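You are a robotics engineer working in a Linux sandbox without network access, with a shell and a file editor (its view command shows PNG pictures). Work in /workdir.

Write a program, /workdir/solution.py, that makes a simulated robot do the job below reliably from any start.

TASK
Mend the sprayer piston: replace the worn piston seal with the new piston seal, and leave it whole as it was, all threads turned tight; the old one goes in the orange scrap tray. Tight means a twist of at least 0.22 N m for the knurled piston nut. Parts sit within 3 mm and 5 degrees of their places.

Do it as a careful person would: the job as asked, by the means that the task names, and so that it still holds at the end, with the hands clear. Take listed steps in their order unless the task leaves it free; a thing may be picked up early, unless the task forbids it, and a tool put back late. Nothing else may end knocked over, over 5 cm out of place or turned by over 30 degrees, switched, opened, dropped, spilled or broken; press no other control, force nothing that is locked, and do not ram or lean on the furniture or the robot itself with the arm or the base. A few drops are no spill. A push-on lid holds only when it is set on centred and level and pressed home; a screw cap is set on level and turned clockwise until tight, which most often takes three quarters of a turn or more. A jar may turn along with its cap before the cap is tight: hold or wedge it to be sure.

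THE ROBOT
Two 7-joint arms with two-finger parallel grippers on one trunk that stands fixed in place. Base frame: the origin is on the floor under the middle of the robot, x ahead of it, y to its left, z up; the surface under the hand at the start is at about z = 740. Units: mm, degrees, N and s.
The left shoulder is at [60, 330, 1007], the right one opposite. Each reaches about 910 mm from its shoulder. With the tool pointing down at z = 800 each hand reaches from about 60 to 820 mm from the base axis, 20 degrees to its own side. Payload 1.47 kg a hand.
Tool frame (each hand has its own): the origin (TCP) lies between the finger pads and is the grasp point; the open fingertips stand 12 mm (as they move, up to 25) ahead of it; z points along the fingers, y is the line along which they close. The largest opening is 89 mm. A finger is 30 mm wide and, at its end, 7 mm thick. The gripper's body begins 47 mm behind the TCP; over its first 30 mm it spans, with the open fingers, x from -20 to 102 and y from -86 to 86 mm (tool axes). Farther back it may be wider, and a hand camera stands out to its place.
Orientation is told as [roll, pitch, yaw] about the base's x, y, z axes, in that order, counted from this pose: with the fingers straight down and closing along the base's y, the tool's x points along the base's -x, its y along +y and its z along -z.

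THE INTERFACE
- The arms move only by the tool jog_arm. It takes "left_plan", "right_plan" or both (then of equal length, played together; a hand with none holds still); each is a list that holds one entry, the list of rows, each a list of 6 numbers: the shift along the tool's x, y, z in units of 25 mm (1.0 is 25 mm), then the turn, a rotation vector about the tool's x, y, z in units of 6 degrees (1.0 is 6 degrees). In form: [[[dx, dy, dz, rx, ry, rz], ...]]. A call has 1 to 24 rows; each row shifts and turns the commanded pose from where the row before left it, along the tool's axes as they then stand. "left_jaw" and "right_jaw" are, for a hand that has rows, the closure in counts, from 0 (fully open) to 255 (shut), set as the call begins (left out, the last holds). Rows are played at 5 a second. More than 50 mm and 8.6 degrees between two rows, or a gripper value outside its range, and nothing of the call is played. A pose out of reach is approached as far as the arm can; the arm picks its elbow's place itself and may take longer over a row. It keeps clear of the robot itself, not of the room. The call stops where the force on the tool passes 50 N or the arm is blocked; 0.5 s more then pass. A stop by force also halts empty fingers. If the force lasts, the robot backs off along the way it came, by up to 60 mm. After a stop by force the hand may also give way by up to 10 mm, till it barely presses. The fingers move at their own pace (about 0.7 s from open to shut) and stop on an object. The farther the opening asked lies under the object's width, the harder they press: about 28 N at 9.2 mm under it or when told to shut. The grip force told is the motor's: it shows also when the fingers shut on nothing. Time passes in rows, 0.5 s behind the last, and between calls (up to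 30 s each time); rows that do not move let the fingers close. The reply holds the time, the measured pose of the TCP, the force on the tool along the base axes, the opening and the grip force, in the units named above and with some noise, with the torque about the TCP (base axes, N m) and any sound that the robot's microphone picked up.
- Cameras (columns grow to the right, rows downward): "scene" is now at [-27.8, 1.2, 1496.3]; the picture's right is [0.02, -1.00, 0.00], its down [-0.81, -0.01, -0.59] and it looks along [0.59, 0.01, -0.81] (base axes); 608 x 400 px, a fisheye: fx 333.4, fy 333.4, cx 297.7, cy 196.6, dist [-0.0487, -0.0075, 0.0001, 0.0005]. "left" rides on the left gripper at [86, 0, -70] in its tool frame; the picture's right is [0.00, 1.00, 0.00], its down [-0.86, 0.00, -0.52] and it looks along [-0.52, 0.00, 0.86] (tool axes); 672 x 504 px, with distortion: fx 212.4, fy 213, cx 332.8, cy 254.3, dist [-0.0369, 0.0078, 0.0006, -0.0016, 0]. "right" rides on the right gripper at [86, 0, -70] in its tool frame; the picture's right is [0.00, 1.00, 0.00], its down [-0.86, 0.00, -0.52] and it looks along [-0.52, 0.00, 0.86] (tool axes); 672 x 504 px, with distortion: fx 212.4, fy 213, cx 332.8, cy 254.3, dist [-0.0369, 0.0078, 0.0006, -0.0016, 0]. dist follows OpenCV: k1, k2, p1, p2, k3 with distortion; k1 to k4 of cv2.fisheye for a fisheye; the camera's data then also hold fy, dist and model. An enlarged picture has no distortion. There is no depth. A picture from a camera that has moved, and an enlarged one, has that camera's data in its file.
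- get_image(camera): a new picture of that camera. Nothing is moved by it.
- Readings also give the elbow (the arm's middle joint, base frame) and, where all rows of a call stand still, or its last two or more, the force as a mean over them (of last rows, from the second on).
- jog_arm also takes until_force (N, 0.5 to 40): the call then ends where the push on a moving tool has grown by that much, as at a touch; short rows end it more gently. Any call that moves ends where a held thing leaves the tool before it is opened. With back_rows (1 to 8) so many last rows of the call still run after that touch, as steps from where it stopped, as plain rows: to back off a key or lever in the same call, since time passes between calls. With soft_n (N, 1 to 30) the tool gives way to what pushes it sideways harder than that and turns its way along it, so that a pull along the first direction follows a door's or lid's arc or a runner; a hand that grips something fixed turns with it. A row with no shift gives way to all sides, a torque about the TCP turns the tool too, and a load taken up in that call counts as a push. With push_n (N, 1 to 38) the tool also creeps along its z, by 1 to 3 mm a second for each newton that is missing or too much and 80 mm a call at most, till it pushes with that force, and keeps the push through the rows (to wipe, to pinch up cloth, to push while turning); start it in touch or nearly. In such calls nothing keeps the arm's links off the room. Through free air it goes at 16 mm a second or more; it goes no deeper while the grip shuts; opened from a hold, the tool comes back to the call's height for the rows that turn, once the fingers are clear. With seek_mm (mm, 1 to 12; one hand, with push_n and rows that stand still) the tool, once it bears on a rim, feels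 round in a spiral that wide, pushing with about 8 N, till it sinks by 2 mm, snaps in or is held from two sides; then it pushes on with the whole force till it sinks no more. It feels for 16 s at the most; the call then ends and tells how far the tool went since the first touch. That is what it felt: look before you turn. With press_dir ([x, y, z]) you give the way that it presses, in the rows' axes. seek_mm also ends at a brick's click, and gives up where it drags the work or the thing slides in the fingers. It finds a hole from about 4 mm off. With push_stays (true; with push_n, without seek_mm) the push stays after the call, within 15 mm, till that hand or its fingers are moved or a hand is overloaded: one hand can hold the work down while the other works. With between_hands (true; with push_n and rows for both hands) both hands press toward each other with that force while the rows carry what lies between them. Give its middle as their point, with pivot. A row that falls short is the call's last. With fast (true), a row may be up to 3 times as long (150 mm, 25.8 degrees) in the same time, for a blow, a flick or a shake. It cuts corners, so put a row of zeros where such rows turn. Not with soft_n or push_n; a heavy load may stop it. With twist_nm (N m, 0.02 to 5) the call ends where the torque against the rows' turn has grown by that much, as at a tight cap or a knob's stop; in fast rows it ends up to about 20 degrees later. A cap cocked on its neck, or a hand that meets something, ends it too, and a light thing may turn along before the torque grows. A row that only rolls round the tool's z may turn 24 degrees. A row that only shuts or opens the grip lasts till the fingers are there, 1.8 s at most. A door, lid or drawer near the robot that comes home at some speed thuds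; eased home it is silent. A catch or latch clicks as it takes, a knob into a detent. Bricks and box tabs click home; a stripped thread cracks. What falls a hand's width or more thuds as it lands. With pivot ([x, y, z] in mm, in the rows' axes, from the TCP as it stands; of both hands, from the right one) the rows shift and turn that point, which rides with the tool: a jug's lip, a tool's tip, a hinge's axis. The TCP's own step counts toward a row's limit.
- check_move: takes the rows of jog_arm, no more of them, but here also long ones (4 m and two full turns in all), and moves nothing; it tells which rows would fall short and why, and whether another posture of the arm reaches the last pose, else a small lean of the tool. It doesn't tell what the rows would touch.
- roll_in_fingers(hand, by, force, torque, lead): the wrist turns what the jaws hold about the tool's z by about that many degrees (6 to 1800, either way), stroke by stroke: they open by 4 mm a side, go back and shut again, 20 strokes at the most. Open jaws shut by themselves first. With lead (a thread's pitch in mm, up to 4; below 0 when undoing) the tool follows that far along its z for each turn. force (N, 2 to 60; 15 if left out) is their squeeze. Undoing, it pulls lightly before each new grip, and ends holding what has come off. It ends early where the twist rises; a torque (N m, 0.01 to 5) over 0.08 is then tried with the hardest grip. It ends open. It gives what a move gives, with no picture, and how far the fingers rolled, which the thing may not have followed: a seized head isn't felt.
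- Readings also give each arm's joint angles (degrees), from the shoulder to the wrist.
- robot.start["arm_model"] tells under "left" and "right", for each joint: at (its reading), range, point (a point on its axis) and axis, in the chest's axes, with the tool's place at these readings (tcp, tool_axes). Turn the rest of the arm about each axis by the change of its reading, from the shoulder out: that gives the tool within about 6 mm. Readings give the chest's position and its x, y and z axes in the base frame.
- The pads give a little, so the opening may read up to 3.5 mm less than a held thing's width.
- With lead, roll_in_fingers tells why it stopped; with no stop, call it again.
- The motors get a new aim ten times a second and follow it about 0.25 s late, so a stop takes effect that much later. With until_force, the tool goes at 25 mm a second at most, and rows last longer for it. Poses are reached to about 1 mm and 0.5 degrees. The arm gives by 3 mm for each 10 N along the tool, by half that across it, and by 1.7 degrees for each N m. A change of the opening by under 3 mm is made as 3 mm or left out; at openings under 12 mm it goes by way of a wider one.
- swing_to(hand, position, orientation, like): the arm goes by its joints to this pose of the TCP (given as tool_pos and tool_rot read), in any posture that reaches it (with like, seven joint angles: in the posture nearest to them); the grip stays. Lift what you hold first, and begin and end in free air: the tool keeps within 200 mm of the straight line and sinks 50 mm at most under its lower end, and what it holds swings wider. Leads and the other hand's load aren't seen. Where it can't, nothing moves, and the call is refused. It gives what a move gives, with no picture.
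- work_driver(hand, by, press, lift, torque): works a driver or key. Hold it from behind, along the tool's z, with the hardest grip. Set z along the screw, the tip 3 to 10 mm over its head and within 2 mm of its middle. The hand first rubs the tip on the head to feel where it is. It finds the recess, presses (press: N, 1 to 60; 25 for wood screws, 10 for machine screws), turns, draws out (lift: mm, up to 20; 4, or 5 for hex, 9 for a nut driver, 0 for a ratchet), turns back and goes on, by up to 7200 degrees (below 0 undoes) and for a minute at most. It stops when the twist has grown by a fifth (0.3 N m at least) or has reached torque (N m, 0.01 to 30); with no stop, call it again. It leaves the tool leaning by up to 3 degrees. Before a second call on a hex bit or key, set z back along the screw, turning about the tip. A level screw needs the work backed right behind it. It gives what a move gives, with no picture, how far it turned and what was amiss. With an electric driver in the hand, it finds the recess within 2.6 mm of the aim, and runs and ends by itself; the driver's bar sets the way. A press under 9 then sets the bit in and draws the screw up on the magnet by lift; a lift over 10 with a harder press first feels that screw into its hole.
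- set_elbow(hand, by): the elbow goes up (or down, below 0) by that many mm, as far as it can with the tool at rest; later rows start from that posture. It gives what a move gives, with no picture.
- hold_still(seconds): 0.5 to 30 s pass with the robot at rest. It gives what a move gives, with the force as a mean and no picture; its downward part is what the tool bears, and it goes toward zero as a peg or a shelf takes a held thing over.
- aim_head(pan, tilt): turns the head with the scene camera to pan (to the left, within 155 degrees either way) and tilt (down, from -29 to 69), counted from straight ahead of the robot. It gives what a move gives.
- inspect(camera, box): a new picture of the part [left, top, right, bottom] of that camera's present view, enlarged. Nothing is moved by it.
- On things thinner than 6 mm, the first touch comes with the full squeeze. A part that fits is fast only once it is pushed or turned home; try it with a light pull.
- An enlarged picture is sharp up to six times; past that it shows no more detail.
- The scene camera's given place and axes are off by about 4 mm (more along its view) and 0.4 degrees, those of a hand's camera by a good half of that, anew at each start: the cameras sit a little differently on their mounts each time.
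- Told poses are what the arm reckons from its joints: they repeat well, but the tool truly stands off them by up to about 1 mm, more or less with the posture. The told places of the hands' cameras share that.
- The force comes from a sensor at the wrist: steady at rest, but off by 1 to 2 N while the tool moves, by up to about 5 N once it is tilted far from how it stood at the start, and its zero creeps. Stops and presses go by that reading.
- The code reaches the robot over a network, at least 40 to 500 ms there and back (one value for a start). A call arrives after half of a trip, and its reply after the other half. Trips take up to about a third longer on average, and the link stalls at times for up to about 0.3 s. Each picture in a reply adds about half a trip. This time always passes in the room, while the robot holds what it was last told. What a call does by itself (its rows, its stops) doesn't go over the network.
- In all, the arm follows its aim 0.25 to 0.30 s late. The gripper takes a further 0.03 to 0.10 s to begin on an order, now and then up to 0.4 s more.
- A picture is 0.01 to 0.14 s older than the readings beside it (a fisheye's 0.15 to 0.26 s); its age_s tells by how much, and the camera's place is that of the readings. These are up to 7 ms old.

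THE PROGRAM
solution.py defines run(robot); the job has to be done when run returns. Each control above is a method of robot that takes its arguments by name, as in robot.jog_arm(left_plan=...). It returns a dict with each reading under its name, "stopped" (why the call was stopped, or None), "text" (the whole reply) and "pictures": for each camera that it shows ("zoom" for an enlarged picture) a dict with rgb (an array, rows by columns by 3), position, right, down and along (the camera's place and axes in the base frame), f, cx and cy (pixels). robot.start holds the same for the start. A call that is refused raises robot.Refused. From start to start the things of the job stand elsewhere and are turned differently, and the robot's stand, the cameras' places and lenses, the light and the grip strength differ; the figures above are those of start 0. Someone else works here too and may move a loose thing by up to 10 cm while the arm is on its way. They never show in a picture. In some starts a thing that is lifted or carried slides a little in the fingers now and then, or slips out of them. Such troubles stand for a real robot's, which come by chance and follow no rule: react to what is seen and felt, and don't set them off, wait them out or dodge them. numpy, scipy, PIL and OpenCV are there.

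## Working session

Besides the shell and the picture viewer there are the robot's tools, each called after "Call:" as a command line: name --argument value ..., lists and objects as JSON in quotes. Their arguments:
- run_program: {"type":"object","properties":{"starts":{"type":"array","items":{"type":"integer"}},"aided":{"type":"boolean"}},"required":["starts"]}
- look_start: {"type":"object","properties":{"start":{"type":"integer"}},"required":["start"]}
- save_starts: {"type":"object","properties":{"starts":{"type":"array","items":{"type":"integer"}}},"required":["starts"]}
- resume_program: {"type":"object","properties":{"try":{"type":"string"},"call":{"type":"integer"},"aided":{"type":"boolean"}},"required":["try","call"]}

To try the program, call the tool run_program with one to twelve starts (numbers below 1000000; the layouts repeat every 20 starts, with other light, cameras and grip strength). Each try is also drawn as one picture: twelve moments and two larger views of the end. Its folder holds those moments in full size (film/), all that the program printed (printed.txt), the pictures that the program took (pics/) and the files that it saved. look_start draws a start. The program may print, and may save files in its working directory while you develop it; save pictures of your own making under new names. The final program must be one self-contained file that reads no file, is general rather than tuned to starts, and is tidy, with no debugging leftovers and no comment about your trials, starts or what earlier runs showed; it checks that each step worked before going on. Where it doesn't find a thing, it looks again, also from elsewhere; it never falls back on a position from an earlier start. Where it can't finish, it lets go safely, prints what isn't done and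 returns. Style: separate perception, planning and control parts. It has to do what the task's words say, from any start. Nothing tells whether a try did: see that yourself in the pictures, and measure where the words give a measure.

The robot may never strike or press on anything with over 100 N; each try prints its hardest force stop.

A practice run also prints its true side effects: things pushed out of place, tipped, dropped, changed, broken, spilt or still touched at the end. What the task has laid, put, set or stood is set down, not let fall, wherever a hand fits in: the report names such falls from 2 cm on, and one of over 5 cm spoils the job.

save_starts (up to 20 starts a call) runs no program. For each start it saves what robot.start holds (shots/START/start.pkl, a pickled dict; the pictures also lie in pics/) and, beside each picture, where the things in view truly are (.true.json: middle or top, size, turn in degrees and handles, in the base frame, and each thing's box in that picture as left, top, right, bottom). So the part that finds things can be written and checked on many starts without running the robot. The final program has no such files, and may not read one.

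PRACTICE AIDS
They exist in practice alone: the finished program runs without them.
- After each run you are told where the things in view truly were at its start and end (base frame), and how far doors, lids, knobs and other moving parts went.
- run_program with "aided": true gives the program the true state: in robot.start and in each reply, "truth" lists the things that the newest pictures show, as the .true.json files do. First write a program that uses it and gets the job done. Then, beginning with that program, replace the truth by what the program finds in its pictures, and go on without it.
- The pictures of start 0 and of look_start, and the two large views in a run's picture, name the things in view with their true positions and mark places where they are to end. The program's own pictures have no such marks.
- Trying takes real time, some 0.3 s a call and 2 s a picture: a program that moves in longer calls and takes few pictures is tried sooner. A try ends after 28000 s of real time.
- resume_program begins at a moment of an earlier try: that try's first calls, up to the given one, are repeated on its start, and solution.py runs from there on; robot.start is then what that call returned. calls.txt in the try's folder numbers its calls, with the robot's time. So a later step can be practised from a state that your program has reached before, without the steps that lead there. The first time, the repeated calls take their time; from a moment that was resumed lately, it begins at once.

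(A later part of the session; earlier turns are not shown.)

```bash
cd /workdir && cat src/a_head.py src/b_perception.py
```

```text
"""Replace the worn seal of the sprayer piston.

The nut is unscrewed, the rings are lifted off the rod one by one and parked on the table, the worn
seal goes into the scrap tray, and the piston is built up again on the new seal and tightened.

The file has four parts: perception (pictures to places), planning (reach, grasps, parking),
control (one arm's moves) and the job itself. Units are mm, degrees, N and N m, in the base frame.
"""
from dataclasses import dataclass, replace

import cv2
import numpy as np
from scipy import ndimage
from scipy.optimize import least_squares
from scipy.spatial.transform import Rotation

UP = np.array([0.0, 0.0, 1.0])
TABLE_Z = 740.0


class Unfinished(Exception):
    """A step cannot be done; the text says why."""


def unit(vectors):
    return vectors / (np.linalg.norm(vectors, axis=-1, keepdims=True) + 1e-9)


def distance(a, b):
    """Distances between points, seen from above."""
    return np.linalg.norm(np.asarray(a)[..., :2] - np.asarray(b)[..., :2], axis=-1)


def point(place, z):
    return np.array([place[0], place[1], z], float)


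def is_upright(axis):
    return axis[2] > 0.7


def grid(*axes):
    """All combinations of the given coordinates, along the last dimension."""
    return np.stack(np.meshgrid(*axes, indexing="ij"), axis=-1).astype(float)


def span(half, step):
    count = int(half / step + 1e-6)
    return np.arange(-count, count + 1) * step


# ---------------------------------------------------------------------------------------------
# The things of the job
# ---------------------------------------------------------------------------------------------

@dataclass(frozen=True)
class Shape:
    """A round part. Arcs are (radius, height, from, to), in degrees from the side facing the camera."""
    name: str
    height: float
    radius: float
    edges: tuple      # arcs along which a picture shows an edge
    patches: tuple    # (colour, arc): arcs that show that colour
    ribs: tuple = ()  # edges along the axis: (radius, degrees, from height, to height)
    aspect: tuple = (0, 180)     # it looks like this from within these angles to its axis


def ring(name, height, colour):
    edges = ((22, height, -180, 180), (12, height, -180, 180), (22, 0, -65, 65), (10.5, 0, 140, 220))
    patches = ((colour, (17, height, -180, 180)), (colour, (20, height / 2, -50, 50)))
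    return Shape(name, height, 22.0, edges, patches)


NEW_SEAL = ring("new piston seal", 14, "red")
WORN_SEAL = ring("worn piston seal", 14, "dark")
BLUE_RING = ring("blue packing ring", 11, "blue")
LEATHER_RING = ring("leather packing ring", 11, "tan")
GLAND = ring("brass gland", 12, "brass")
NUT = Shape("knurled piston nut", 28, 18.2,
            edges=((10.6, 28, -180, 180), (19, 19.4, -125, 125), (13, 15.3, -70, 70), (20, 0, -65, 65)),
            patches=(("chrome", (18, 10, -60, 60)), ("chrome", (16, 20, -120, 120)), ("chrome", (6, 28, -180, 180))))
KNURL = tuple((18.2, angle, 2, 19) for angle in (-88, -55, -40, -24, -8, 8, 24, 40, 55, 88))
NUT_FROM_SIDE = replace(NUT, aspect=(50, 110), ribs=KNURL, patches=NUT.patches[:1],
                        edges=((18.2, 0, -90, 90), (18.2, 19.4, -90, 90), (10.6, 28, -75, 75)))
NUT_ASLANT = replace(NUT_FROM_SIDE, aspect=(102, 152), patches=(("dark", (2, 0, -180, 180)), *NUT_FROM_SIDE.patches),
                     edges=((18.2, 0, -120, 120), (7, 0, -180, 180), (18.2, 19.4, -90, 90)))
NUT_FROM_BELOW = replace(NUT, aspect=(120, 180), patches=(("dark", (2, 0, -180, 180)), ("chrome", (12, 0, -180, 180))),
                         edges=((18.2, 0, -180, 180), (7, 0, -180, 180), (18.2, 19.4, -70, 70)))
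# A nut that has been dropped: what shows of it, the tilts that it rests at, and how much higher its middle is.
DROPPED_NUT = ((NUT, (0,), 0), (NUT_FROM_SIDE, (90, 112, 135), 4), (NUT_ASLANT, (90, 112, 135), 4),
               (NUT_FROM_BELOW, (180,), 0))
PACKING = (BLUE_RING, LEATHER_RING, BLUE_RING, GLAND)     # above the seal, from the bottom up

# Heights on the piston, counted from the table.
PLATE_TOP, BLOCK_TOP, SEAL_SEAT, SHANK_TOP, NUT_SEAT, STUD_TOP, NUT_TOP = 8, 40, 62, 117, 121, 138, 149
NUT_ON_STUD = STUD_TOP - 5     # the nut's underside as it rests on the stud, short of the thread
PISTON = Shape("piston", NUT_TOP, 22.0,
               edges=((10.6, 149, -180, 180), (19, 140.4, -125, 125), (22, 121, -80, 80),
                      (22, 109, -70, 70), (22, 98, -70, 70), (22, 87, -70, 70), (22, 76, -70, 70)),
               patches=(("blue", (35, PLATE_TOP, -110, 110)), ("blue", (22, 81, -50, 50)),
                        ("blue", (22, 103, -50, 50)), ("brass", (22, 115, -50, 50))))
PISTON_FROM_ABOVE = replace(PISTON, patches=(PISTON.patches[0], ("brass", (22, 118, -50, 50))))
PITCH = 1.75
PLATE_HALF = (40.0, 60.0)
TRAY_HALF, TRAY_FLOOR, TRAY_RIM = (55.0, 45.0), 4.0, 25.0


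# ---------------------------------------------------------------------------------------------
# Perception
# ---------------------------------------------------------------------------------------------

# Ranges of hue, saturation and brightness, once the table's grey is scaled to (1, 1, 1).
COLOURS = {
    "red": ((-25, 11), (0.25, 1.0), (0.3, 9.0)),
    "orange": ((10, 30), (0.3, 1.0), (0.55, 9.0)),
    "tan": ((13, 35), (0.3, 1.0), (0.2, 9.0)),
    "brass": ((35, 65), (0.3, 1.0), (0.2, 9.0)),
    "blue": ((195, 245), (0.25, 1.0), (0.15, 9.0)),
    "dark": ((-25, 335), (0.0, 1.0), (0.0, 0.62)),
    "grey": ((-25, 335), (0.0, 0.4), (0.0, 9.0)),
    "brown": ((-25, 40), (0.0, 1.0), (0.0, 0.8)),
}
CELL = 2.5


class View:
    """A picture with its camera. For a hand's camera, `tool_axes` and `gap` tell what the hand hides."""

    def __init__(self, picture, tool_axes=None, gap=0.0, correction=0.0):
        self.picture = picture
        self.eye = np.asarray(picture["position"], float) + correction
        self.axes = np.array([picture["right"], picture["down"], picture["along"]], float)
        self.tool_axes, self.gap = tool_axes, gap
        rgb = np.asarray(picture["rgb"], np.float32)
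        pixels = rgb[::4, ::4].reshape(-1, 3)
        brightest = pixels.max(axis=1)
        greys = pixels[(np.ptp(pixels, axis=1) < 0.25 * brightest) & (brightest > 55)]
        self.rgb = rgb / (np.median(greys, axis=0) if len(greys) else np.float32(128))
        self.hsv = cv2.cvtColor(cv2.GaussianBlur(self.rgb, (0, 0), 0.7), cv2.COLOR_RGB2HSV)
        self.tone = np.sqrt(self.rgb + np.float32(0.02))
        self.cache = {}

    def project(self, points):
        local = (points - self.eye) @ self.axes.T
        depth = np.maximum(local[..., 2], 1.0)
        a, b = local[..., 0] / depth, local[..., 1] / depth
        r2, k = a * a + b * b, self.picture.get("dist")
        if self.picture.get("model") == "fisheye":
            r = np.sqrt(r2) + 1e-9
            t = np.arctan(r)
            gain = t * np.polyval([k[3], k[2], k[1], k[0], 1], t * t) / r
            a, b = a * gain, b * gain
        elif k is not None:
            gain = np.polyval([k[4], k[1], k[0], 1], np.minimum(r2, 5.0))
            a, b = (a * gain + 2 * k[2] * a * b + k[3] * (r2 + 2 * a * a),
                    b * gain + k[2] * (r2 + 2 * b * b) + 2 * k[3] * a * b)
        f = self.picture["f"]
        return np.stack([f * a + self.picture["cx"], self.picture.get("fy", f) * b + self.picture["cy"]], -1)

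    def pixels_per_mm(self, place):
        return self.picture["f"] / np.linalg.norm(place - self.eye)

    def sees(self, points):
        """Which points are in the picture and not behind the hand or, if it has no gap, its load."""
        size = np.array(self.rgb.shape[1::-1])
        pixels = self.project(points)
        seen = np.all((pixels > 1) & (pixels < size - 2), axis=-1) & ((points - self.eye) @ self.axes[2] > 20)
        if self.tool_axes is not None:
            ray = (points - self.eye) @ self.tool_axes
            forward, sideways = -ray[..., 0] / ray[..., 2], np.abs(ray[..., 1] / ray[..., 2])
            past_fingers = (sideways > 0.9 * forward) | (sideways < self.gap / 200)
            seen &= (forward < 0.72) | (past_fingers & (forward < 1.2))
            if not self.gap:
                seen &= (forward < 0.55) | (sideways > 0.3)
        return seen

    def in_line(self, place, rise):
        """The point that shows at the same pixel as a place and lies higher by `rise`."""
        ray = self.eye - place
        return place + ray / ray[2] * rise

    def behind_piston(self, points, foot):
        """Which points the piston hides."""
        near, far = self.eye[:2] - foot[:2], points[..., :2] - foot[:2]
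        share = np.clip((far - near) @ -near / np.sum((far - near) ** 2, axis=-1), 0, 1)[..., None]
        closest = self.eye + share * (points - self.eye)
        return (distance(closest, foot) < 12) & (closest[..., 2] < foot[2] + STUD_TOP)

    @staticmethod
    def read(image, pixels):
        """Bilinear samples of an image at any array of pixel positions."""
        flat = pixels.reshape(-1, 2).astype(np.float32)
        padded = np.pad(flat, ((0, 1024 - len(flat) % 1024), (0, 0))).reshape(-1, 1024, 2)
        values = cv2.remap(image, padded, None, cv2.INTER_LINEAR, borderMode=cv2.BORDER_REPLICATE)
        return values.reshape(-1, *image.shape[2:])[:len(flat)].reshape(pixels.shape[:-1] + image.shape[2:])

    def shows(self, colour, points):
        """How far each point has the colour, from 0 to 1. Chrome mirrors whatever is around it."""
        if colour == "chrome":
            return np.maximum(self.shows("grey", points), self.shows("brown", points))
        if colour not in self.cache:
            hue, saturation, value = cv2.split(self.hsv)
            channels = ((hue + 25) % 360 - 25, saturation, value)
            inside = [(c >= low) & (c <= high) for c, (low, high) in zip(channels, COLOURS[colour])]
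            self.cache[colour] = np.all(inside, axis=0).astype(np.float32)
        return self.read(self.cache[colour], self.project(points))

    def edge_strength(self, pixels, normals, blur):
        """How clearly an edge runs through each pixel across its normal, from 0 to 1."""
        blur = round(max(blur, 0.8), 1)
        if blur not in self.cache:
            dy, dx = np.gradient(cv2.GaussianBlur(self.tone, (0, 0), blur) * blur, axis=(0, 1))
            self.cache[blur] = np.dstack([(dx * dx).sum(2), (dx * dy).sum(2), (dy * dy).sum(2)])
        xx, xy, yy = np.moveaxis(self.read(self.cache[blur], pixels), -1, 0)
        u, v = normals[..., 0], normals[..., 1]
        across = np.maximum(u * u * xx + 2 * u * v * xy + v * v * yy, 0)
        along = np.maximum(xx + yy - across, 0)
        return np.tanh(np.maximum(np.sqrt(across) - np.sqrt(along), 0) / 0.05)


@dataclass
class Sighting:
    """Where a part was seen: the middle of its underside, its axis, and how well it fits."""
    place: np.ndarray
    axis: np.ndarray
    edges: float
    colour: float

    @property
    def score(self):
        """A part counts as fallen over only if that fits clearly better."""
        return self.edges * self.colour * (1.0 if is_upright(self.axis) else 0.85)


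def trace(view, places, axes, step, arcs, ribs=()):
    """Points and tangents along arcs and ribs of a part, for any number of places and axes of it."""
    rows = [(radius, height, np.radians(angle), False) for radius, height, start, end in arcs
            for angle in np.arange(start + step / 2, end, step)]
    rows += [(radius, height, np.radians(angle), True) for radius, angle, start, end in ribs
             for height in np.arange(start, end, step / 3)]
    radius, height, angle, is_rib = np.array(rows).T[..., None]
    to_eye = view.eye - places
    front = unit(to_eye - axes * np.sum(to_eye * axes, axis=-1, keepdims=True))
    side = np.cross(axes, front)
    places, axes, front, side = (v[..., None, :] for v in (places, axes, front, side))
    points = places + height * axes + radius * (np.cos(angle) * front + np.sin(angle) * side)
    return points, np.where(is_rib, axes, np.cos(angle) * side - np.sin(angle) * front)


def outline(view, shape, places, axes, step):
    """Pixels and normals of the edges that a part would show."""
    points, tangents = trace(view, places, axes, step, shape.edges, shape.ribs)
    pixels = view.project(points)
    along = unit(view.project(points + 0.5 * tangents) - pixels)
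    return pixels, along[..., ::-1] * [1, -1]


def edge_score(view, shape, places, axes, slack):
    """The share of a part's edges that the picture shows within about `slack` mm."""
    scale = view.pixels_per_mm(np.reshape(places, (-1, 3)).mean(axis=0))
    return view.edge_strength(*outline(view, shape, places, axes, 15), slack * scale).mean(axis=-1)


def colour_score(view, shape, places, axes):
    """The share of a part's patches that are in view and have their colours."""
    shares = []
    for colour, arc in shape.patches:
        points = trace(view, places, axes, 30, [arc])[0]
        shares.append((view.shows(colour, points) * view.sees(points)).mean(axis=-1))
    return np.mean(shares, axis=0)


def refine(view, shape, place, axis, rise, turn):
    """Snap a part onto its edges. It may shift sideways, and rise and turn by about as much as is given."""
    def pose(change):
        return place + change[:3], Rotation.from_rotvec(change[3:], degrees=True).apply(axis)

    def misfit(change):
        pixels = outline(view, shape, *pose(change), 6)[0]
        gaps = np.sum((pixels - found) * normals, axis=-1) / scale
        return np.concatenate([weights * gaps, 0.3 * change / play])

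    scale, change = view.pixels_per_mm(place), np.zeros(6)
    play = np.maximum([5, 5, rise, turn, turn, turn], 0.01)
    smooth = cv2.GaussianBlur(view.tone, (0, 0), max(0.6, 0.2 * scale))
    for reach in (1.5, 1.0, 0.7):
        pixels, normals = outline(view, shape, *pose(change), 6)
        steps = np.linspace(-1, 1, 41) * max(reach * scale, 1.5)
        profiles = view.read(smooth, pixels[:, None] + steps[:, None] * normals[:, None])
        slope = np.linalg.norm(np.gradient(profiles, steps / scale, axis=1), axis=-1)
        crest = (slope / (slope.max(axis=1, keepdims=True) + 1e-9)) ** 6
        found = pixels + normals * ((crest * steps).sum(axis=1) / (crest.sum(axis=1) + 1e-9))[:, None]
        weights = np.tanh((slope.max(axis=1) - slope.min(axis=1)) / 0.08)
        change = least_squares(misfit, change, loss="cauchy", f_scale=0.25, max_nfev=15).x
    place, axis = pose(change)
    return Sighting(place, axis, float(edge_score(view, shape, place, axis, 0.4)),
                    float(colour_score(view, shape, place, axis)))


def plain_cells(view, centre, reach):
    """Level cells around a centre, which of them are in view, and which are smooth and grey."""
    cells = centre + grid(span(reach, CELL), span(reach, CELL), [0])[:, :, 0]
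    tone = view.read(cv2.GaussianBlur(view.tone, (0, 0), 1.2 * view.pixels_per_mm(centre)), view.project(cells))
    kernel = np.ones((3, 3), np.uint8)
    rough = (cv2.dilate(tone, kernel) - cv2.erode(tone, kernel)).max(axis=-1)
    plain = (rough < 0.055) & (np.ptp(tone, axis=-1) < 0.1 * tone.max(axis=-1))
    return cells, view.sees(cells), plain


def leaning_axes(tilts):
    """Axes of the given tilts, all round."""
    return np.array([(np.sin(tilt) * np.cos(turn), np.sin(tilt) * np.sin(turn), np.cos(tilt))
                     for tilt in np.radians(tilts)
                     for turn in np.linspace(0, 2 * np.pi, 1 + int(23 * np.sin(tilt)), endpoint=False)])


def in_aspect(view, shape, places, axes):
    angle = np.degrees(np.arccos(np.clip(np.sum(unit(view.eye - places) * axes, axis=-1), -1, 1)))
    return (angle >= shape.aspect[0]) & (angle <= shape.aspect[1])


def best_pose(view, shape, middle, axes):
    """The place and the axis, out of those given, that fit best with a part's middle near a point."""
    nearby = middle + grid(span(4, 0.8), span(4, 0.8), [0]).reshape(-1, 1, 3)
    places, axes = np.broadcast_arrays(nearby - shape.height / 2 * axes, axes)
    fitting = in_aspect(view, shape, places, axes)
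    best = edge_score(view, shape, places[fitting], axes[fitting], 0.6).argmax()
    return places[fitting][best], axes[fitting][best]


def anywhere(places):
    return True


def find(view, shape, centre, reach, allowed=anywhere, tilts=(0,), play=0.0):
    """Clear sightings of a part level with a centre and within `reach` of it, the best first.

    `allowed` tells of places whether its middle can be there. Its height and tilt may be off by about `play`."""
    axes = leaning_axes(tilts)
    middles, likely, plain = plain_cells(view, centre + shape.height / 2 * UP, reach)
    likely &= (ndimage.uniform_filter(1.0 - plain, 13) > 0.25) & allowed(middles)
    scores = np.zeros(likely.shape)
    for axis in axes:
        places = middles - shape.height / 2 * axis
        fitting = likely & in_aspect(view, shape, places, axis)
        fitting[fitting] = colour_score(view, shape, places[fitting], axis) > 0.5
        if fitting.any():
            scores[fitting] = np.maximum(scores[fitting], edge_score(view, shape, places[fitting], axis, 1.2))
    peaks = (scores == ndimage.maximum_filter(scores, 11)) & (scores > 0.2)
    sightings = [refine(view, shape, *best_pose(view, shape, middle, axes), rise=play, turn=2 * play)
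                 for middle in middles[peaks][np.argsort(-scores[peaks])[:4]]]
    clear = [s for s in sightings if s.edges > (0.4 if shape.ribs else 0.45) and s.colour > 0.6
             and in_aspect(view, shape, s.place, s.axis) and allowed(s.place + shape.height / 2 * s.axis)]
    return sorted(clear, key=lambda sighting: -sighting.score)


def find_loose(view, shape, centre, reach, allowed=anywhere, dropped=False):
    """Sightings of a part that lies at the level of a centre, the best first, each placed as if it stood upright."""
    if shape is not NUT or not dropped:
        return find(view, shape, centre, reach, allowed)
    sightings = []
    for looks, tilts, rise in DROPPED_NUT:
        for sighting in find(view, looks, centre + rise * UP, reach, allowed, tilts, play=2):
            middle = sighting.place + shape.height / 2 * sighting.axis
            middle = view.in_line(middle, centre[2] + rise + shape.height / 2 - middle[2])
            sightings.append(replace(sighting, place=middle - shape.height / 2 * UP))
    return sorted(sightings, key=lambda sighting: -sighting.score)


def find_held(view, shape, tcp, tool_axes, depth):
    """The sighting of a held part whose underside should lie `depth` ahead of the TCP."""
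    offsets = grid(span(14.4, 1.2), span(4.8, 1.2), depth + span(10, 2), span(24, 8)).reshape(-1, 4)
    places = tcp + offsets[:, :3] @ tool_axes.T
    lean = np.radians(offsets[:, 3:])
    axes = np.sin(lean) * tool_axes[:, 0] - np.cos(lean) * tool_axes[:, 2]
    scores = edge_score(view, shape, places, axes, 0.7)
    scores -= 0.002 * np.abs(offsets[:, 3]) + 0.004 * np.abs(offsets[:, 2] - depth)
    sightings = [refine(view, shape, places[i], axes[i], rise=4, turn=4) for i in np.argsort(-scores)[:3]]
    return max(sightings, key=lambda sighting: sighting.edges)


@dataclass
class Tray:
    centre: np.ndarray
    yaw: float
    score: float

    def margin(self, places):
        """How far inside the rim the places lie; below zero outside."""
        offset = np.asarray(places)[..., :2] - self.centre
        c, s = np.cos(np.radians(self.yaw)), np.sin(np.radians(self.yaw))
        local = np.abs(offset @ np.array([[c, -s], [s, c]]))
        return np.min(TRAY_HALF - local, axis=-1)


def find_tray(view, centre, reach):
    """The tray, if its outline fits something orange within about `reach` of a place on the table."""
    window, floor = grid(span(93, 3), span(93, 3)), centre[2]
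    for half, yaw_step in ((reach + 90, 30), (105, 5)):
        cells = point(centre, floor + TRAY_RIM) + grid(span(half, 3), span(half, 3), [0])[:, :, 0]
        orange = ((2 * view.shows("orange", cells) - 1) * view.sees(cells)).astype(np.float32)
        foot_shift = (view.eye[:2] - centre[:2]) * TRAY_RIM / (view.eye[2] - floor)
        trays = []
        for yaw in range(0, 180, yaw_step):
            rim = Tray(np.zeros(2), yaw, 0)
            margin = np.maximum(rim.margin(window), rim.margin(window - foot_shift) - 3)
            inside, around = margin > 1, (margin < -1) & (margin > -13)
            scores = cv2.filter2D(orange, -1, 0.6 * inside / inside.sum() - 0.4 * around / around.sum(),
                                  borderType=cv2.BORDER_CONSTANT)
            trays.append(Tray(cells.reshape(-1, 3)[scores.argmax(), :2], yaw, float(scores.max())))
        best = max(trays, key=lambda tray: tray.score)
        centre = best.centre
    return best if best.score > 0.6 else None


@dataclass
class Table:
    """A map of the table around the piston's foot, as it was at first."""
    cells: np.ndarray
    room: np.ndarray         # how far the bare table reaches round each cell
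    worktop: np.ndarray      # whether a cell is among the things of the job, not on what stands around them
    backdrop: np.ndarray     # the height of what stands behind the piston

    def at(self, layer, places):
        """The values of a layer at any places; beyond the map, those of its border."""
        index = np.round((places[..., :2] - self.cells[0, 0, :2]) / CELL).astype(int).clip(0, len(layer) - 1)
        return layer[index[..., 0], index[..., 1]]

    def is_open(self, places):
        """Which places are on the mapped table and in front of the backdrop."""
        return (distance(self.at(self.cells, places), places) < CELL) & (self.at(self.backdrop, places) == 0)


def map_table(view, foot, tray):
    """Map the bare table. Anything broad behind the piston is taken to rise steeply from its edge."""
    cells, seen, plain = plain_cells(view, foot, 400)
    blots, count = ndimage.label(~plain)
    specks = ndimage.sum(~plain, blots, np.arange(count + 1)) * CELL ** 2 < 150
    room = ndimage.distance_transform_edt(np.pad(seen & (plain | specks[blots]), 1))[1:-1, 1:-1] * CELL
    patches = ndimage.label(room > 22)[0]
    beside = patches[(distance(cells, foot) < 160) & (cells[..., 0] < foot[0])]
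    room *= np.isin(patches, beside[beside > 0])
    cover = ndimage.distance_transform_edt((room == 0) & (tray.margin(cells) < -22)) * CELL
    core = (cover > 85) & (cells[..., 0] > foot[0] + 75)
    broad = ndimage.distance_transform_edt(~core) * CELL < 40
    worktop = ndimage.binary_fill_holes((cover < 25) | (distance(cells, foot) < 110))
    return Table(cells, room, worktop, 1.8 * cover * broad)


def is_bare(view, place):
    """Whether nothing lies on the table at a place."""
    cells, seen, plain = plain_cells(view, place, 40)
    return np.mean(seen & ~plain) < 0.08
```

```bash
cd /workdir && cat src/c_planning.py src/d_control.py
```

```text
# ---------------------------------------------------------------------------------------------
# Planning
# ---------------------------------------------------------------------------------------------

SIGN = {"left": 1, "right": -1}
SHOULDER = {"left": np.array([60.0, 330.0]), "right": np.array([60.0, -330.0])}
NEAREST, FARTHEST = 235.0, 695.0     # reach from the shoulder with the fingers pointing down
STROKE = 270.0                       # the wrist's turn between two grips; a whole number of knurls
TRAVEL_Z = TABLE_Z + 190             # a held part passes over the piston at this height of the TCP
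REST_Z = TABLE_Z + 360
TIP_AHEAD = 24.0                     # from the TCP to the tips of fingers that hold a part
WRIST_BEHIND = 250.0                 # from the TCP back to the wrist


def in_reach(side, places, slack=0.0):
    stretch = distance(SHOULDER[side], places)
    return (stretch >= NEAREST - slack) & (stretch <= FARTHEST + slack)


def nearer_side(place):
    return min(SIGN, key=lambda side: distance(SHOULDER[side], place))


def resting_place(side):
    return point(SHOULDER[side] + [250, 0], REST_Z)


def bearing(side, place):
    offset = np.asarray(place[:2]) - SHOULDER[side]
    return float(np.degrees(np.arctan2(offset[1], offset[0])))


def easy_yaw(side, place):
    """The yaw that keeps the wrist off its limit and the hand's camera on the robot's side."""
    return bearing(side, place) + 70 * SIGN[side]


def stroke_ends(side, place):
    """The lowest and the highest yaw of the wrist's stroke over a place."""
    middle = bearing(side, place) + 180 * SIGN[side]
    return middle - STROKE / 2, middle + STROKE / 2


def tool_axes(yaw, lean=0.0):
    """The axes of a tool that points down; a lean raises its camera's side."""
    return Rotation.from_euler("yz", [lean, yaw], degrees=True).as_matrix() @ np.diag([-1.0, 1.0, -1.0])


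def grip_depth(shape):
    """From the TCP down to a held part's underside. Seals are held high, or the palm meets the rod."""
    return TIP_AHEAD + (7.6 if shape in (NEW_SEAL, WORN_SEAL) else 3.0)


def grip_point(shape, place, lean_axes=None):
    """Where the TCP is when the fingers hold a part that lies at a place."""
    along = -UP if lean_axes is None else lean_axes[:, 2]
    return place + shape.height / 2 * UP - (grip_depth(shape) - shape.height / 2) * along


def piston_posts(foot, built_to):
    """The piston, built up to a height, and its stand as upright posts: (x, y, radius, top)."""
    plate = foot[:2] + grid(*(span(half, 10) for half in PLATE_HALF)).reshape(-1, 2)
    levels = ((35, BLOCK_TOP), (22, built_to), (10, STUD_TOP))
    return [(*cell, 4.0, foot[2] + PLATE_TOP) for cell in plate] \
        + [(*foot[:2], radius, foot[2] + top) for radius, top in levels]


def backdrop_posts(table):
    cells, heights = table.cells[::4, ::4], table.backdrop[::4, ::4]
    near = (heights > 0) & (heights < 300)
    return [(x, y, 5.0, z + height) for (x, y, z), height in zip(cells[near], heights[near])]


def tray_posts(tray, floor):
    cells = tray.centre + grid(span(75, 5), span(75, 5)).reshape(-1, 2)
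    return [(*cell, 2.0, floor + TRAY_RIM) for cell in cells[np.abs(tray.margin(cells) + 1) < 3]]


def clearance(tcp, axes, opening, posts):
    """The least gap between the hand and the posts."""
    half = opening / 2
    # Boxes of the hand: least and greatest x, half width, and height of the underside over the TCP.
    boxes = np.array([(-15, 15, half + 9, -24), (-15, 15, half + 16, -10), (-18, 18, half + 28, 6),
                      (-20, 20, half + 42, 22), (-20, 105, 50, 47), (-45, 110, 50, 70),
                      (-60, 0, 28, 82)])[:, None]
    x, y, below = ((posts[:, [0, 1, 3]] - tcp) @ axes).T
    out_x = np.maximum(np.maximum(boxes[..., 0] - x, x - boxes[..., 1]), 0)
    out_y = np.maximum(np.abs(y) - boxes[..., 2], 0)
    return float(np.where(boxes[..., 3] + below > 4, np.inf, np.hypot(out_x, out_y) - posts[:, 2]).min())


def angle_between(a, b, period=360):
    return abs((a - b + period / 2) % period - period / 2)


def usable_yaws(side, place):
    return easy_yaw(side, place) + SIGN[side] * np.arange(-40, 271, 5)


def crowding(tcp, axes, opening, posts):
    """The cost of coming near the posts."""
    gap = clearance(tcp, axes, opening, posts)
    return 15 - min(gap, 15) + 10 * max(2 - gap, 0)


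def release_yaw(side, shape, place, posts, wish):
    """The yaw nearest to a wish at which the hand clears the posts as it sets a part down."""
    def cost(yaw):
        return 0.06 * abs(yaw - wish) + crowding(grip_point(shape, place), tool_axes(yaw), 2 * shape.radius + 14, posts)

    return min(usable_yaws(side, place), key=cost)


def top_yaw(axis):
    """The yaw at which the top of a fallen part points to the hand's camera; None if it lies on an end."""
    return np.degrees(np.arctan2(-axis[1], -axis[0])) if np.hypot(*axis[:2]) > 0.5 else None


def plan_grasp(side, shape, place, axis, opening, posts, blocked):
    """The yaw and lean for taking a loose part across its axis.

    Close to the stand, the fingers may have to stop on its plate, or the hand to lean away from the piston."""
    def cost(yaw, lean, rise):
        axes = tool_axes(yaw, lean)
        total = 0.06 * abs(yaw - easy_yaw(side, place)) + 13 * (lean != 0) + 13 * (rise != 0)
        total += 10 * max(distance(SHOULDER[side], place - WRIST_BEHIND * axes[:, 2]) - FARTHEST, 0) * (lean != 0)
        total += 15 * sum(angle_between(yaw, other[0], 180) < 30 and lean == other[1] for other in blocked)
        if top_yaw(axis) is not None:
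            total += 4 * angle_between(yaw, top_yaw(axis), 180) + 40 * (angle_between(yaw, top_yaw(axis)) > 90)
        return total + crowding(grip_point(shape, place, axes) + rise * UP, axes, opening, posts)

    choices = [(yaw, lean, rise) for yaw in usable_yaws(side, place) for lean in (0, -15) for rise in (0, 10)]
    return min(choices, key=lambda choice: cost(*choice))[:2]


def leaning_yaw(side, place):
    """The yaw at which the hand can lean far while the arm keeps its posture."""
    return easy_yaw(side, place) + 65 * SIGN[side]


def parking_place(table, foot, sides, taken):
    """A bare place near the piston that the given arms reach with ease, away from what is taken."""
    cells, room = table.cells, table.room
    fit = (room >= 40) & (cells[..., 0] <= foot[0] + 20)
    cost = distance(cells, foot) + 4 * np.maximum(60 - room, 0) + 0.3 * distance(cells, SHOULDER[sides[0]])
    for side in sides:
        stretch = distance(cells, SHOULDER[side])
        fit &= (stretch >= NEAREST + 30) & (stretch <= FARTHEST - 15)
        cost += 2 * np.maximum(np.abs(stretch - (NEAREST + FARTHEST) / 2) - 130, 0)
    for place, gap in taken:
        fit &= distance(cells, place) >= gap
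    if not fit.any():
        raise Unfinished("there is no room on the table to set a part down")
    return cells[fit][cost[fit].argmin()]


def tray_spot(side, tray):
    """The place in the tray for an arm to lay a seal at: its middle, or up to 15 mm nearer if need be."""
    to_shoulder = SHOULDER[side] - tray.centre
    return tray.centre + unit(to_shoulder) * np.clip(np.linalg.norm(to_shoulder) - FARTHEST + 5, 0, 15)


# ---------------------------------------------------------------------------------------------
# Control
# ---------------------------------------------------------------------------------------------

EASY_JOINTS = [25.0, -40.0, -18.0, 130.0, -12.0, 90.0, -120.0]
STILL = [0.0] * 6
CAMERA_PLAY = 6.0                    # how far a hand's camera may be off before its error is known
LOAD_BOX = [250, 205, 420, 375]      # where a hand's picture shows what it holds
BELOW_BOX = [250, 145, 420, 315]     # and what lies on the table below it


class Slipped(Exception):
    """The held part has left the fingers."""


def turn_between(axes, other):
    """The rotation vector, in the first axes, that takes them to the other ones."""
    return Rotation.from_matrix(axes.T @ other).as_rotvec(degrees=True).round(8)


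class Arm:
    """One arm, with its fingers pointing down or leaning. Rows are relative, so it keeps track of its aim."""

    def __init__(self, robot, side):
        self.robot, self.side = robot, side
        self.reading = robot.start
        self.jaw = 0
        self.load = None                 # the shape of the part that it carries
        self.camera_errors = []          # seen less true places of held parts, in the tool's axes
        camera = robot.start["pictures"][side]
        self.camera_axes = np.array([camera["right"], camera["down"], camera["along"]]) @ self.axes
        self.camera_place = (np.array(camera["position"]) - self.position) @ self.axes
        self.resync()

    def read(self, name):
        return np.array(self.reading[f"{self.side}_{name}"], float)

    @property
    def position(self):
        return self.read("tool_pos")

    @property
    def axes(self):
        return Rotation.from_euler("xyz", self.read("tool_rot"), degrees=True).as_matrix() @ tool_axes(0)

    @property
    def opening(self):
        return float(self.read("gripper_width"))

    @property
    def twist(self):
        return float(self.read("torque")[2])

    @property
    def camera_error(self):
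        """The lower median of the looks, since a part that has slid in the fingers gives too great a depth."""
        return np.percentile(self.camera_errors or [np.zeros(3)], 50, axis=0, method="lower")

    def resync(self):
        """Take the measured pose as the aim. The last joint tells which turn the yaw is on."""
        self.aim, self.aim_axes = self.position, self.axes
        rough = bearing(self.side, self.aim) + SIGN[self.side] * (self.read("joint angles")[6] + 180)
        _, pitch, yaw = self.read("tool_rot")
        self.yaw, self.lean = rough + (yaw - rough + 180) % 360 - 180, pitch if abs(pitch) > 4 else 0.0

    def set_opening(self, opening):
        """Set the opening that the fingers go to as the next move begins."""
        self.jaw = int(np.clip(round((88.8 - opening) / 0.35), 0, 255))

    def rows_to(self, position, yaw=None, lean=None, step=45.0, turn=8.0):
        """Rows that square the tool up and then take the aim along a straight line to a pose."""
        start = np.array([self.yaw, self.lean])
        end = np.array([self.yaw if yaw is None else yaw, self.lean if lean is None else lean])
        stray = turn_between(self.aim_axes, tool_axes(*start))
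        count = int(np.ceil(np.linalg.norm(stray) / 8 - 0.002))
        rows = [[0, 0, 0, *(stray / count / 6)] for _ in range(count)]
        shift = position - self.aim
        count = max(1, int(np.ceil(max(np.linalg.norm(shift) / step, np.linalg.norm(end - start) / turn))))
        poses = [tool_axes(*angles) for angles in np.linspace(start, end, count + 1)]
        rows += [[*(shift @ a / count / 25), *(turn_between(a, b) / 6)] for a, b in zip(poses, poses[1:])]
        self.aim, self.aim_axes, (self.yaw, self.lean) = np.array(position, float), poses[-1], end
        return rows

    def play(self, rows, **limits):
        """Play rows and tell whether they ran to their end."""
        for first in range(0, len(rows), 24):
            plan = [[[float(value) for value in row] for row in rows[first:first + 24]]]
            self.reading = self.robot.jog_arm(**{f"{self.side}_plan": plan, f"{self.side}_jaw": self.jaw}, **limits)
            if self.reading["stopped"]:
                self.resync()
                break
        if self.load and not self.holds(self.load):
            self.load = None
            raise Slipped
        return not self.reading["stopped"]

    def holds(self, shape):
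        left = "left the tool" in (self.reading["stopped"] or "")
        return abs(self.opening - 2 * shape.radius + 0.5) < 3.5 and not left

    def move(self, position, yaw=None, lean=None, rows=()):
        """Go through free air, after any rows that lead up to it."""
        rows = [*rows, *self.rows_to(position, yaw, lean)]
        yaw, lean = self.yaw, self.lean
        if not self.play(rows) or np.linalg.norm(self.position - position) > 5:
            self.resync()
            if not self.play(self.rows_to(position, yaw, lean, step=20), until_force=15) \
                    or np.linalg.norm(self.position - position) > 5:
                self.resync()
                raise Unfinished(f"the {self.side} hand cannot get to {np.round(position)}")

    def travel(self, place, yaw, lean=0.0, height=TRAVEL_Z):
        """Go up, over the piston's top, to above a place. On the way the fingers point straight down."""
        rows = self.rows_to(point(self.aim, TRAVEL_Z)) + [STILL] if self.aim[2] < TRAVEL_Z - 1 else []
        if self.lean:
            rows += self.rows_to(self.aim, lean=0.0)
        self.move(point(place, height), yaw, rows=rows)
        if lean:
            self.move(self.aim, lean=lean)

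    def feel(self, position, force=5.0, step=4.0):
        """Go slowly toward a position and tell whether something was touched on the way."""
        return not self.play(self.rows_to(position, step=step), until_force=force)

    def settle(self, position):
        """Take out what the arm is off its aim by."""
        for _ in range(3):
            self.resync()
            upright = np.hypot(*self.read("tool_rot")[:2]) < 0.35
            if upright and distance(self.aim, position) < 0.5 and abs(self.aim[2] - position[2]) < 1.2:
                break
            self.play(self.rows_to(position) + [STILL])

    def grip(self, shape):
        """Shut the fingers on a part and tell whether they found its width."""
        self.set_opening(2 * shape.radius - 12)
        self.play([STILL] * 4)
        return self.holds(shape)

    def release(self, opening):
        self.load = None
        self.set_opening(opening)
        self.play([STILL] * 3)

    def screw(self, axis, yaw, press=0.0, **limits):
        """Turn what the fingers hold to a yaw, following the thread; the fingers shut first."""
        self.set_opening(2 * NUT.radius - 12)
        rows = [STILL] * 2 + self.rows_to(point(axis, self.aim[2] - press))
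        rows += self.rows_to(self.aim + UP * PITCH * (yaw - self.yaw) / 360, yaw, turn=23)
        return self.play(rows, **limits)

    def wind_back(self, yaw):
        """Open the fingers a little and roll the wrist to a yaw."""
        self.set_opening(2 * NUT.radius + 15)
        self.play([STILL] * 2 + self.rows_to(self.aim, yaw, turn=23))

    def comes_along(self):
        """Pull lightly on what the fingers hold and tell whether it rises."""
        start, height, force = self.aim, self.position[2], self.read("force")[2]
        self.play(self.rows_to(start + 3 * UP, step=1.5) + [STILL] * 2)
        if self.position[2] - height > 1.8 and self.read("force")[2] - force > -4.5:
            return True
        self.play(self.rows_to(start))
        return False

    def wring(self):
        """Turn a seated nut on by small steps until the pads have ridden over two of its flats.

        Returns the twist that was reached at three of the steps at least."""
        zero, twists = self.twist, []
        self.grip(NUT)
        for _ in range(26):
            self.play(self.rows_to(self.aim, self.yaw - 2.5) + [STILL] * 3)
            twists.append(self.twist - zero)
        return sorted(twists)[-3]

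    def swing_home(self):
        """Swing to the resting place, in the posture that the job is done in. Tells whether it could."""
        place = resting_place(self.side)
        try:
            self.reading = self.robot.swing_to(hand=self.side, position=place.tolist(), like=EASY_JOINTS,
                                               orientation=[0, 0, easy_yaw(self.side, place)])
        except self.robot.Refused:
            return False
        self.resync()
        return True

    def rest(self):
        """Go out of the head camera's sight of the work."""
        place = resting_place(self.side)
        self.travel(place, easy_yaw(self.side, place), height=REST_Z)
        self.swing_home()

    def unwind(self):
        """Go to rest from whichever posture the arm stands in."""
        if self.aim[2] < REST_Z - 40:
            self.move(point(self.aim, REST_Z - 40))
        if not self.swing_home():
            self.rest()

    def view_of(self, picture):
        """A picture of the hand's camera as a view, and the TCP's place in it."""
        axes = np.array([picture["right"], picture["down"], picture["along"]]).T @ self.camera_axes
        tcp = np.array(picture["position"]) - axes @ self.camera_place
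        return View(picture, axes, 0.0 if self.load else self.opening, -axes @ self.camera_error), tcp

    def look(self):
        return self.view_of(self.robot.get_image(camera=self.side)["pictures"][self.side])[0]

    def look_closely(self, box):
        return self.view_of(self.robot.inspect(camera=self.side, box=box)["pictures"]["zoom"])

    def look_at_load(self):
        """Where the held part's underside is in the tool's axes, or None unless it sits squarely."""
        view, tcp = self.look_closely(LOAD_BOX)
        sighting = find_held(view, self.load, tcp, view.tool_axes, grip_depth(self.load))
        square = -sighting.axis @ view.tool_axes[:, 2] > np.cos(np.radians(2.5))
        return (sighting.place - tcp) @ view.tool_axes if sighting.edges > 0.6 and square else None

    def good_hold(self, play):
        """What a look at the load tells, or None unless it also sits within `play` of where it should."""
        offset = self.look_at_load()
        play += CAMERA_PLAY if len(self.camera_errors) < 2 else 0
        if offset is None or abs(offset[0]) > 6 + play or abs(offset[2] - grip_depth(self.load)) > play:
            return None
        return offset

    def note_camera_error(self, true_offset):
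        """Learn how the camera sits from a held part whose place in the fingers is known."""
        offset = self.look_at_load()
        if offset is not None:
            self.camera_errors.append(offset - true_offset + self.camera_error)
```

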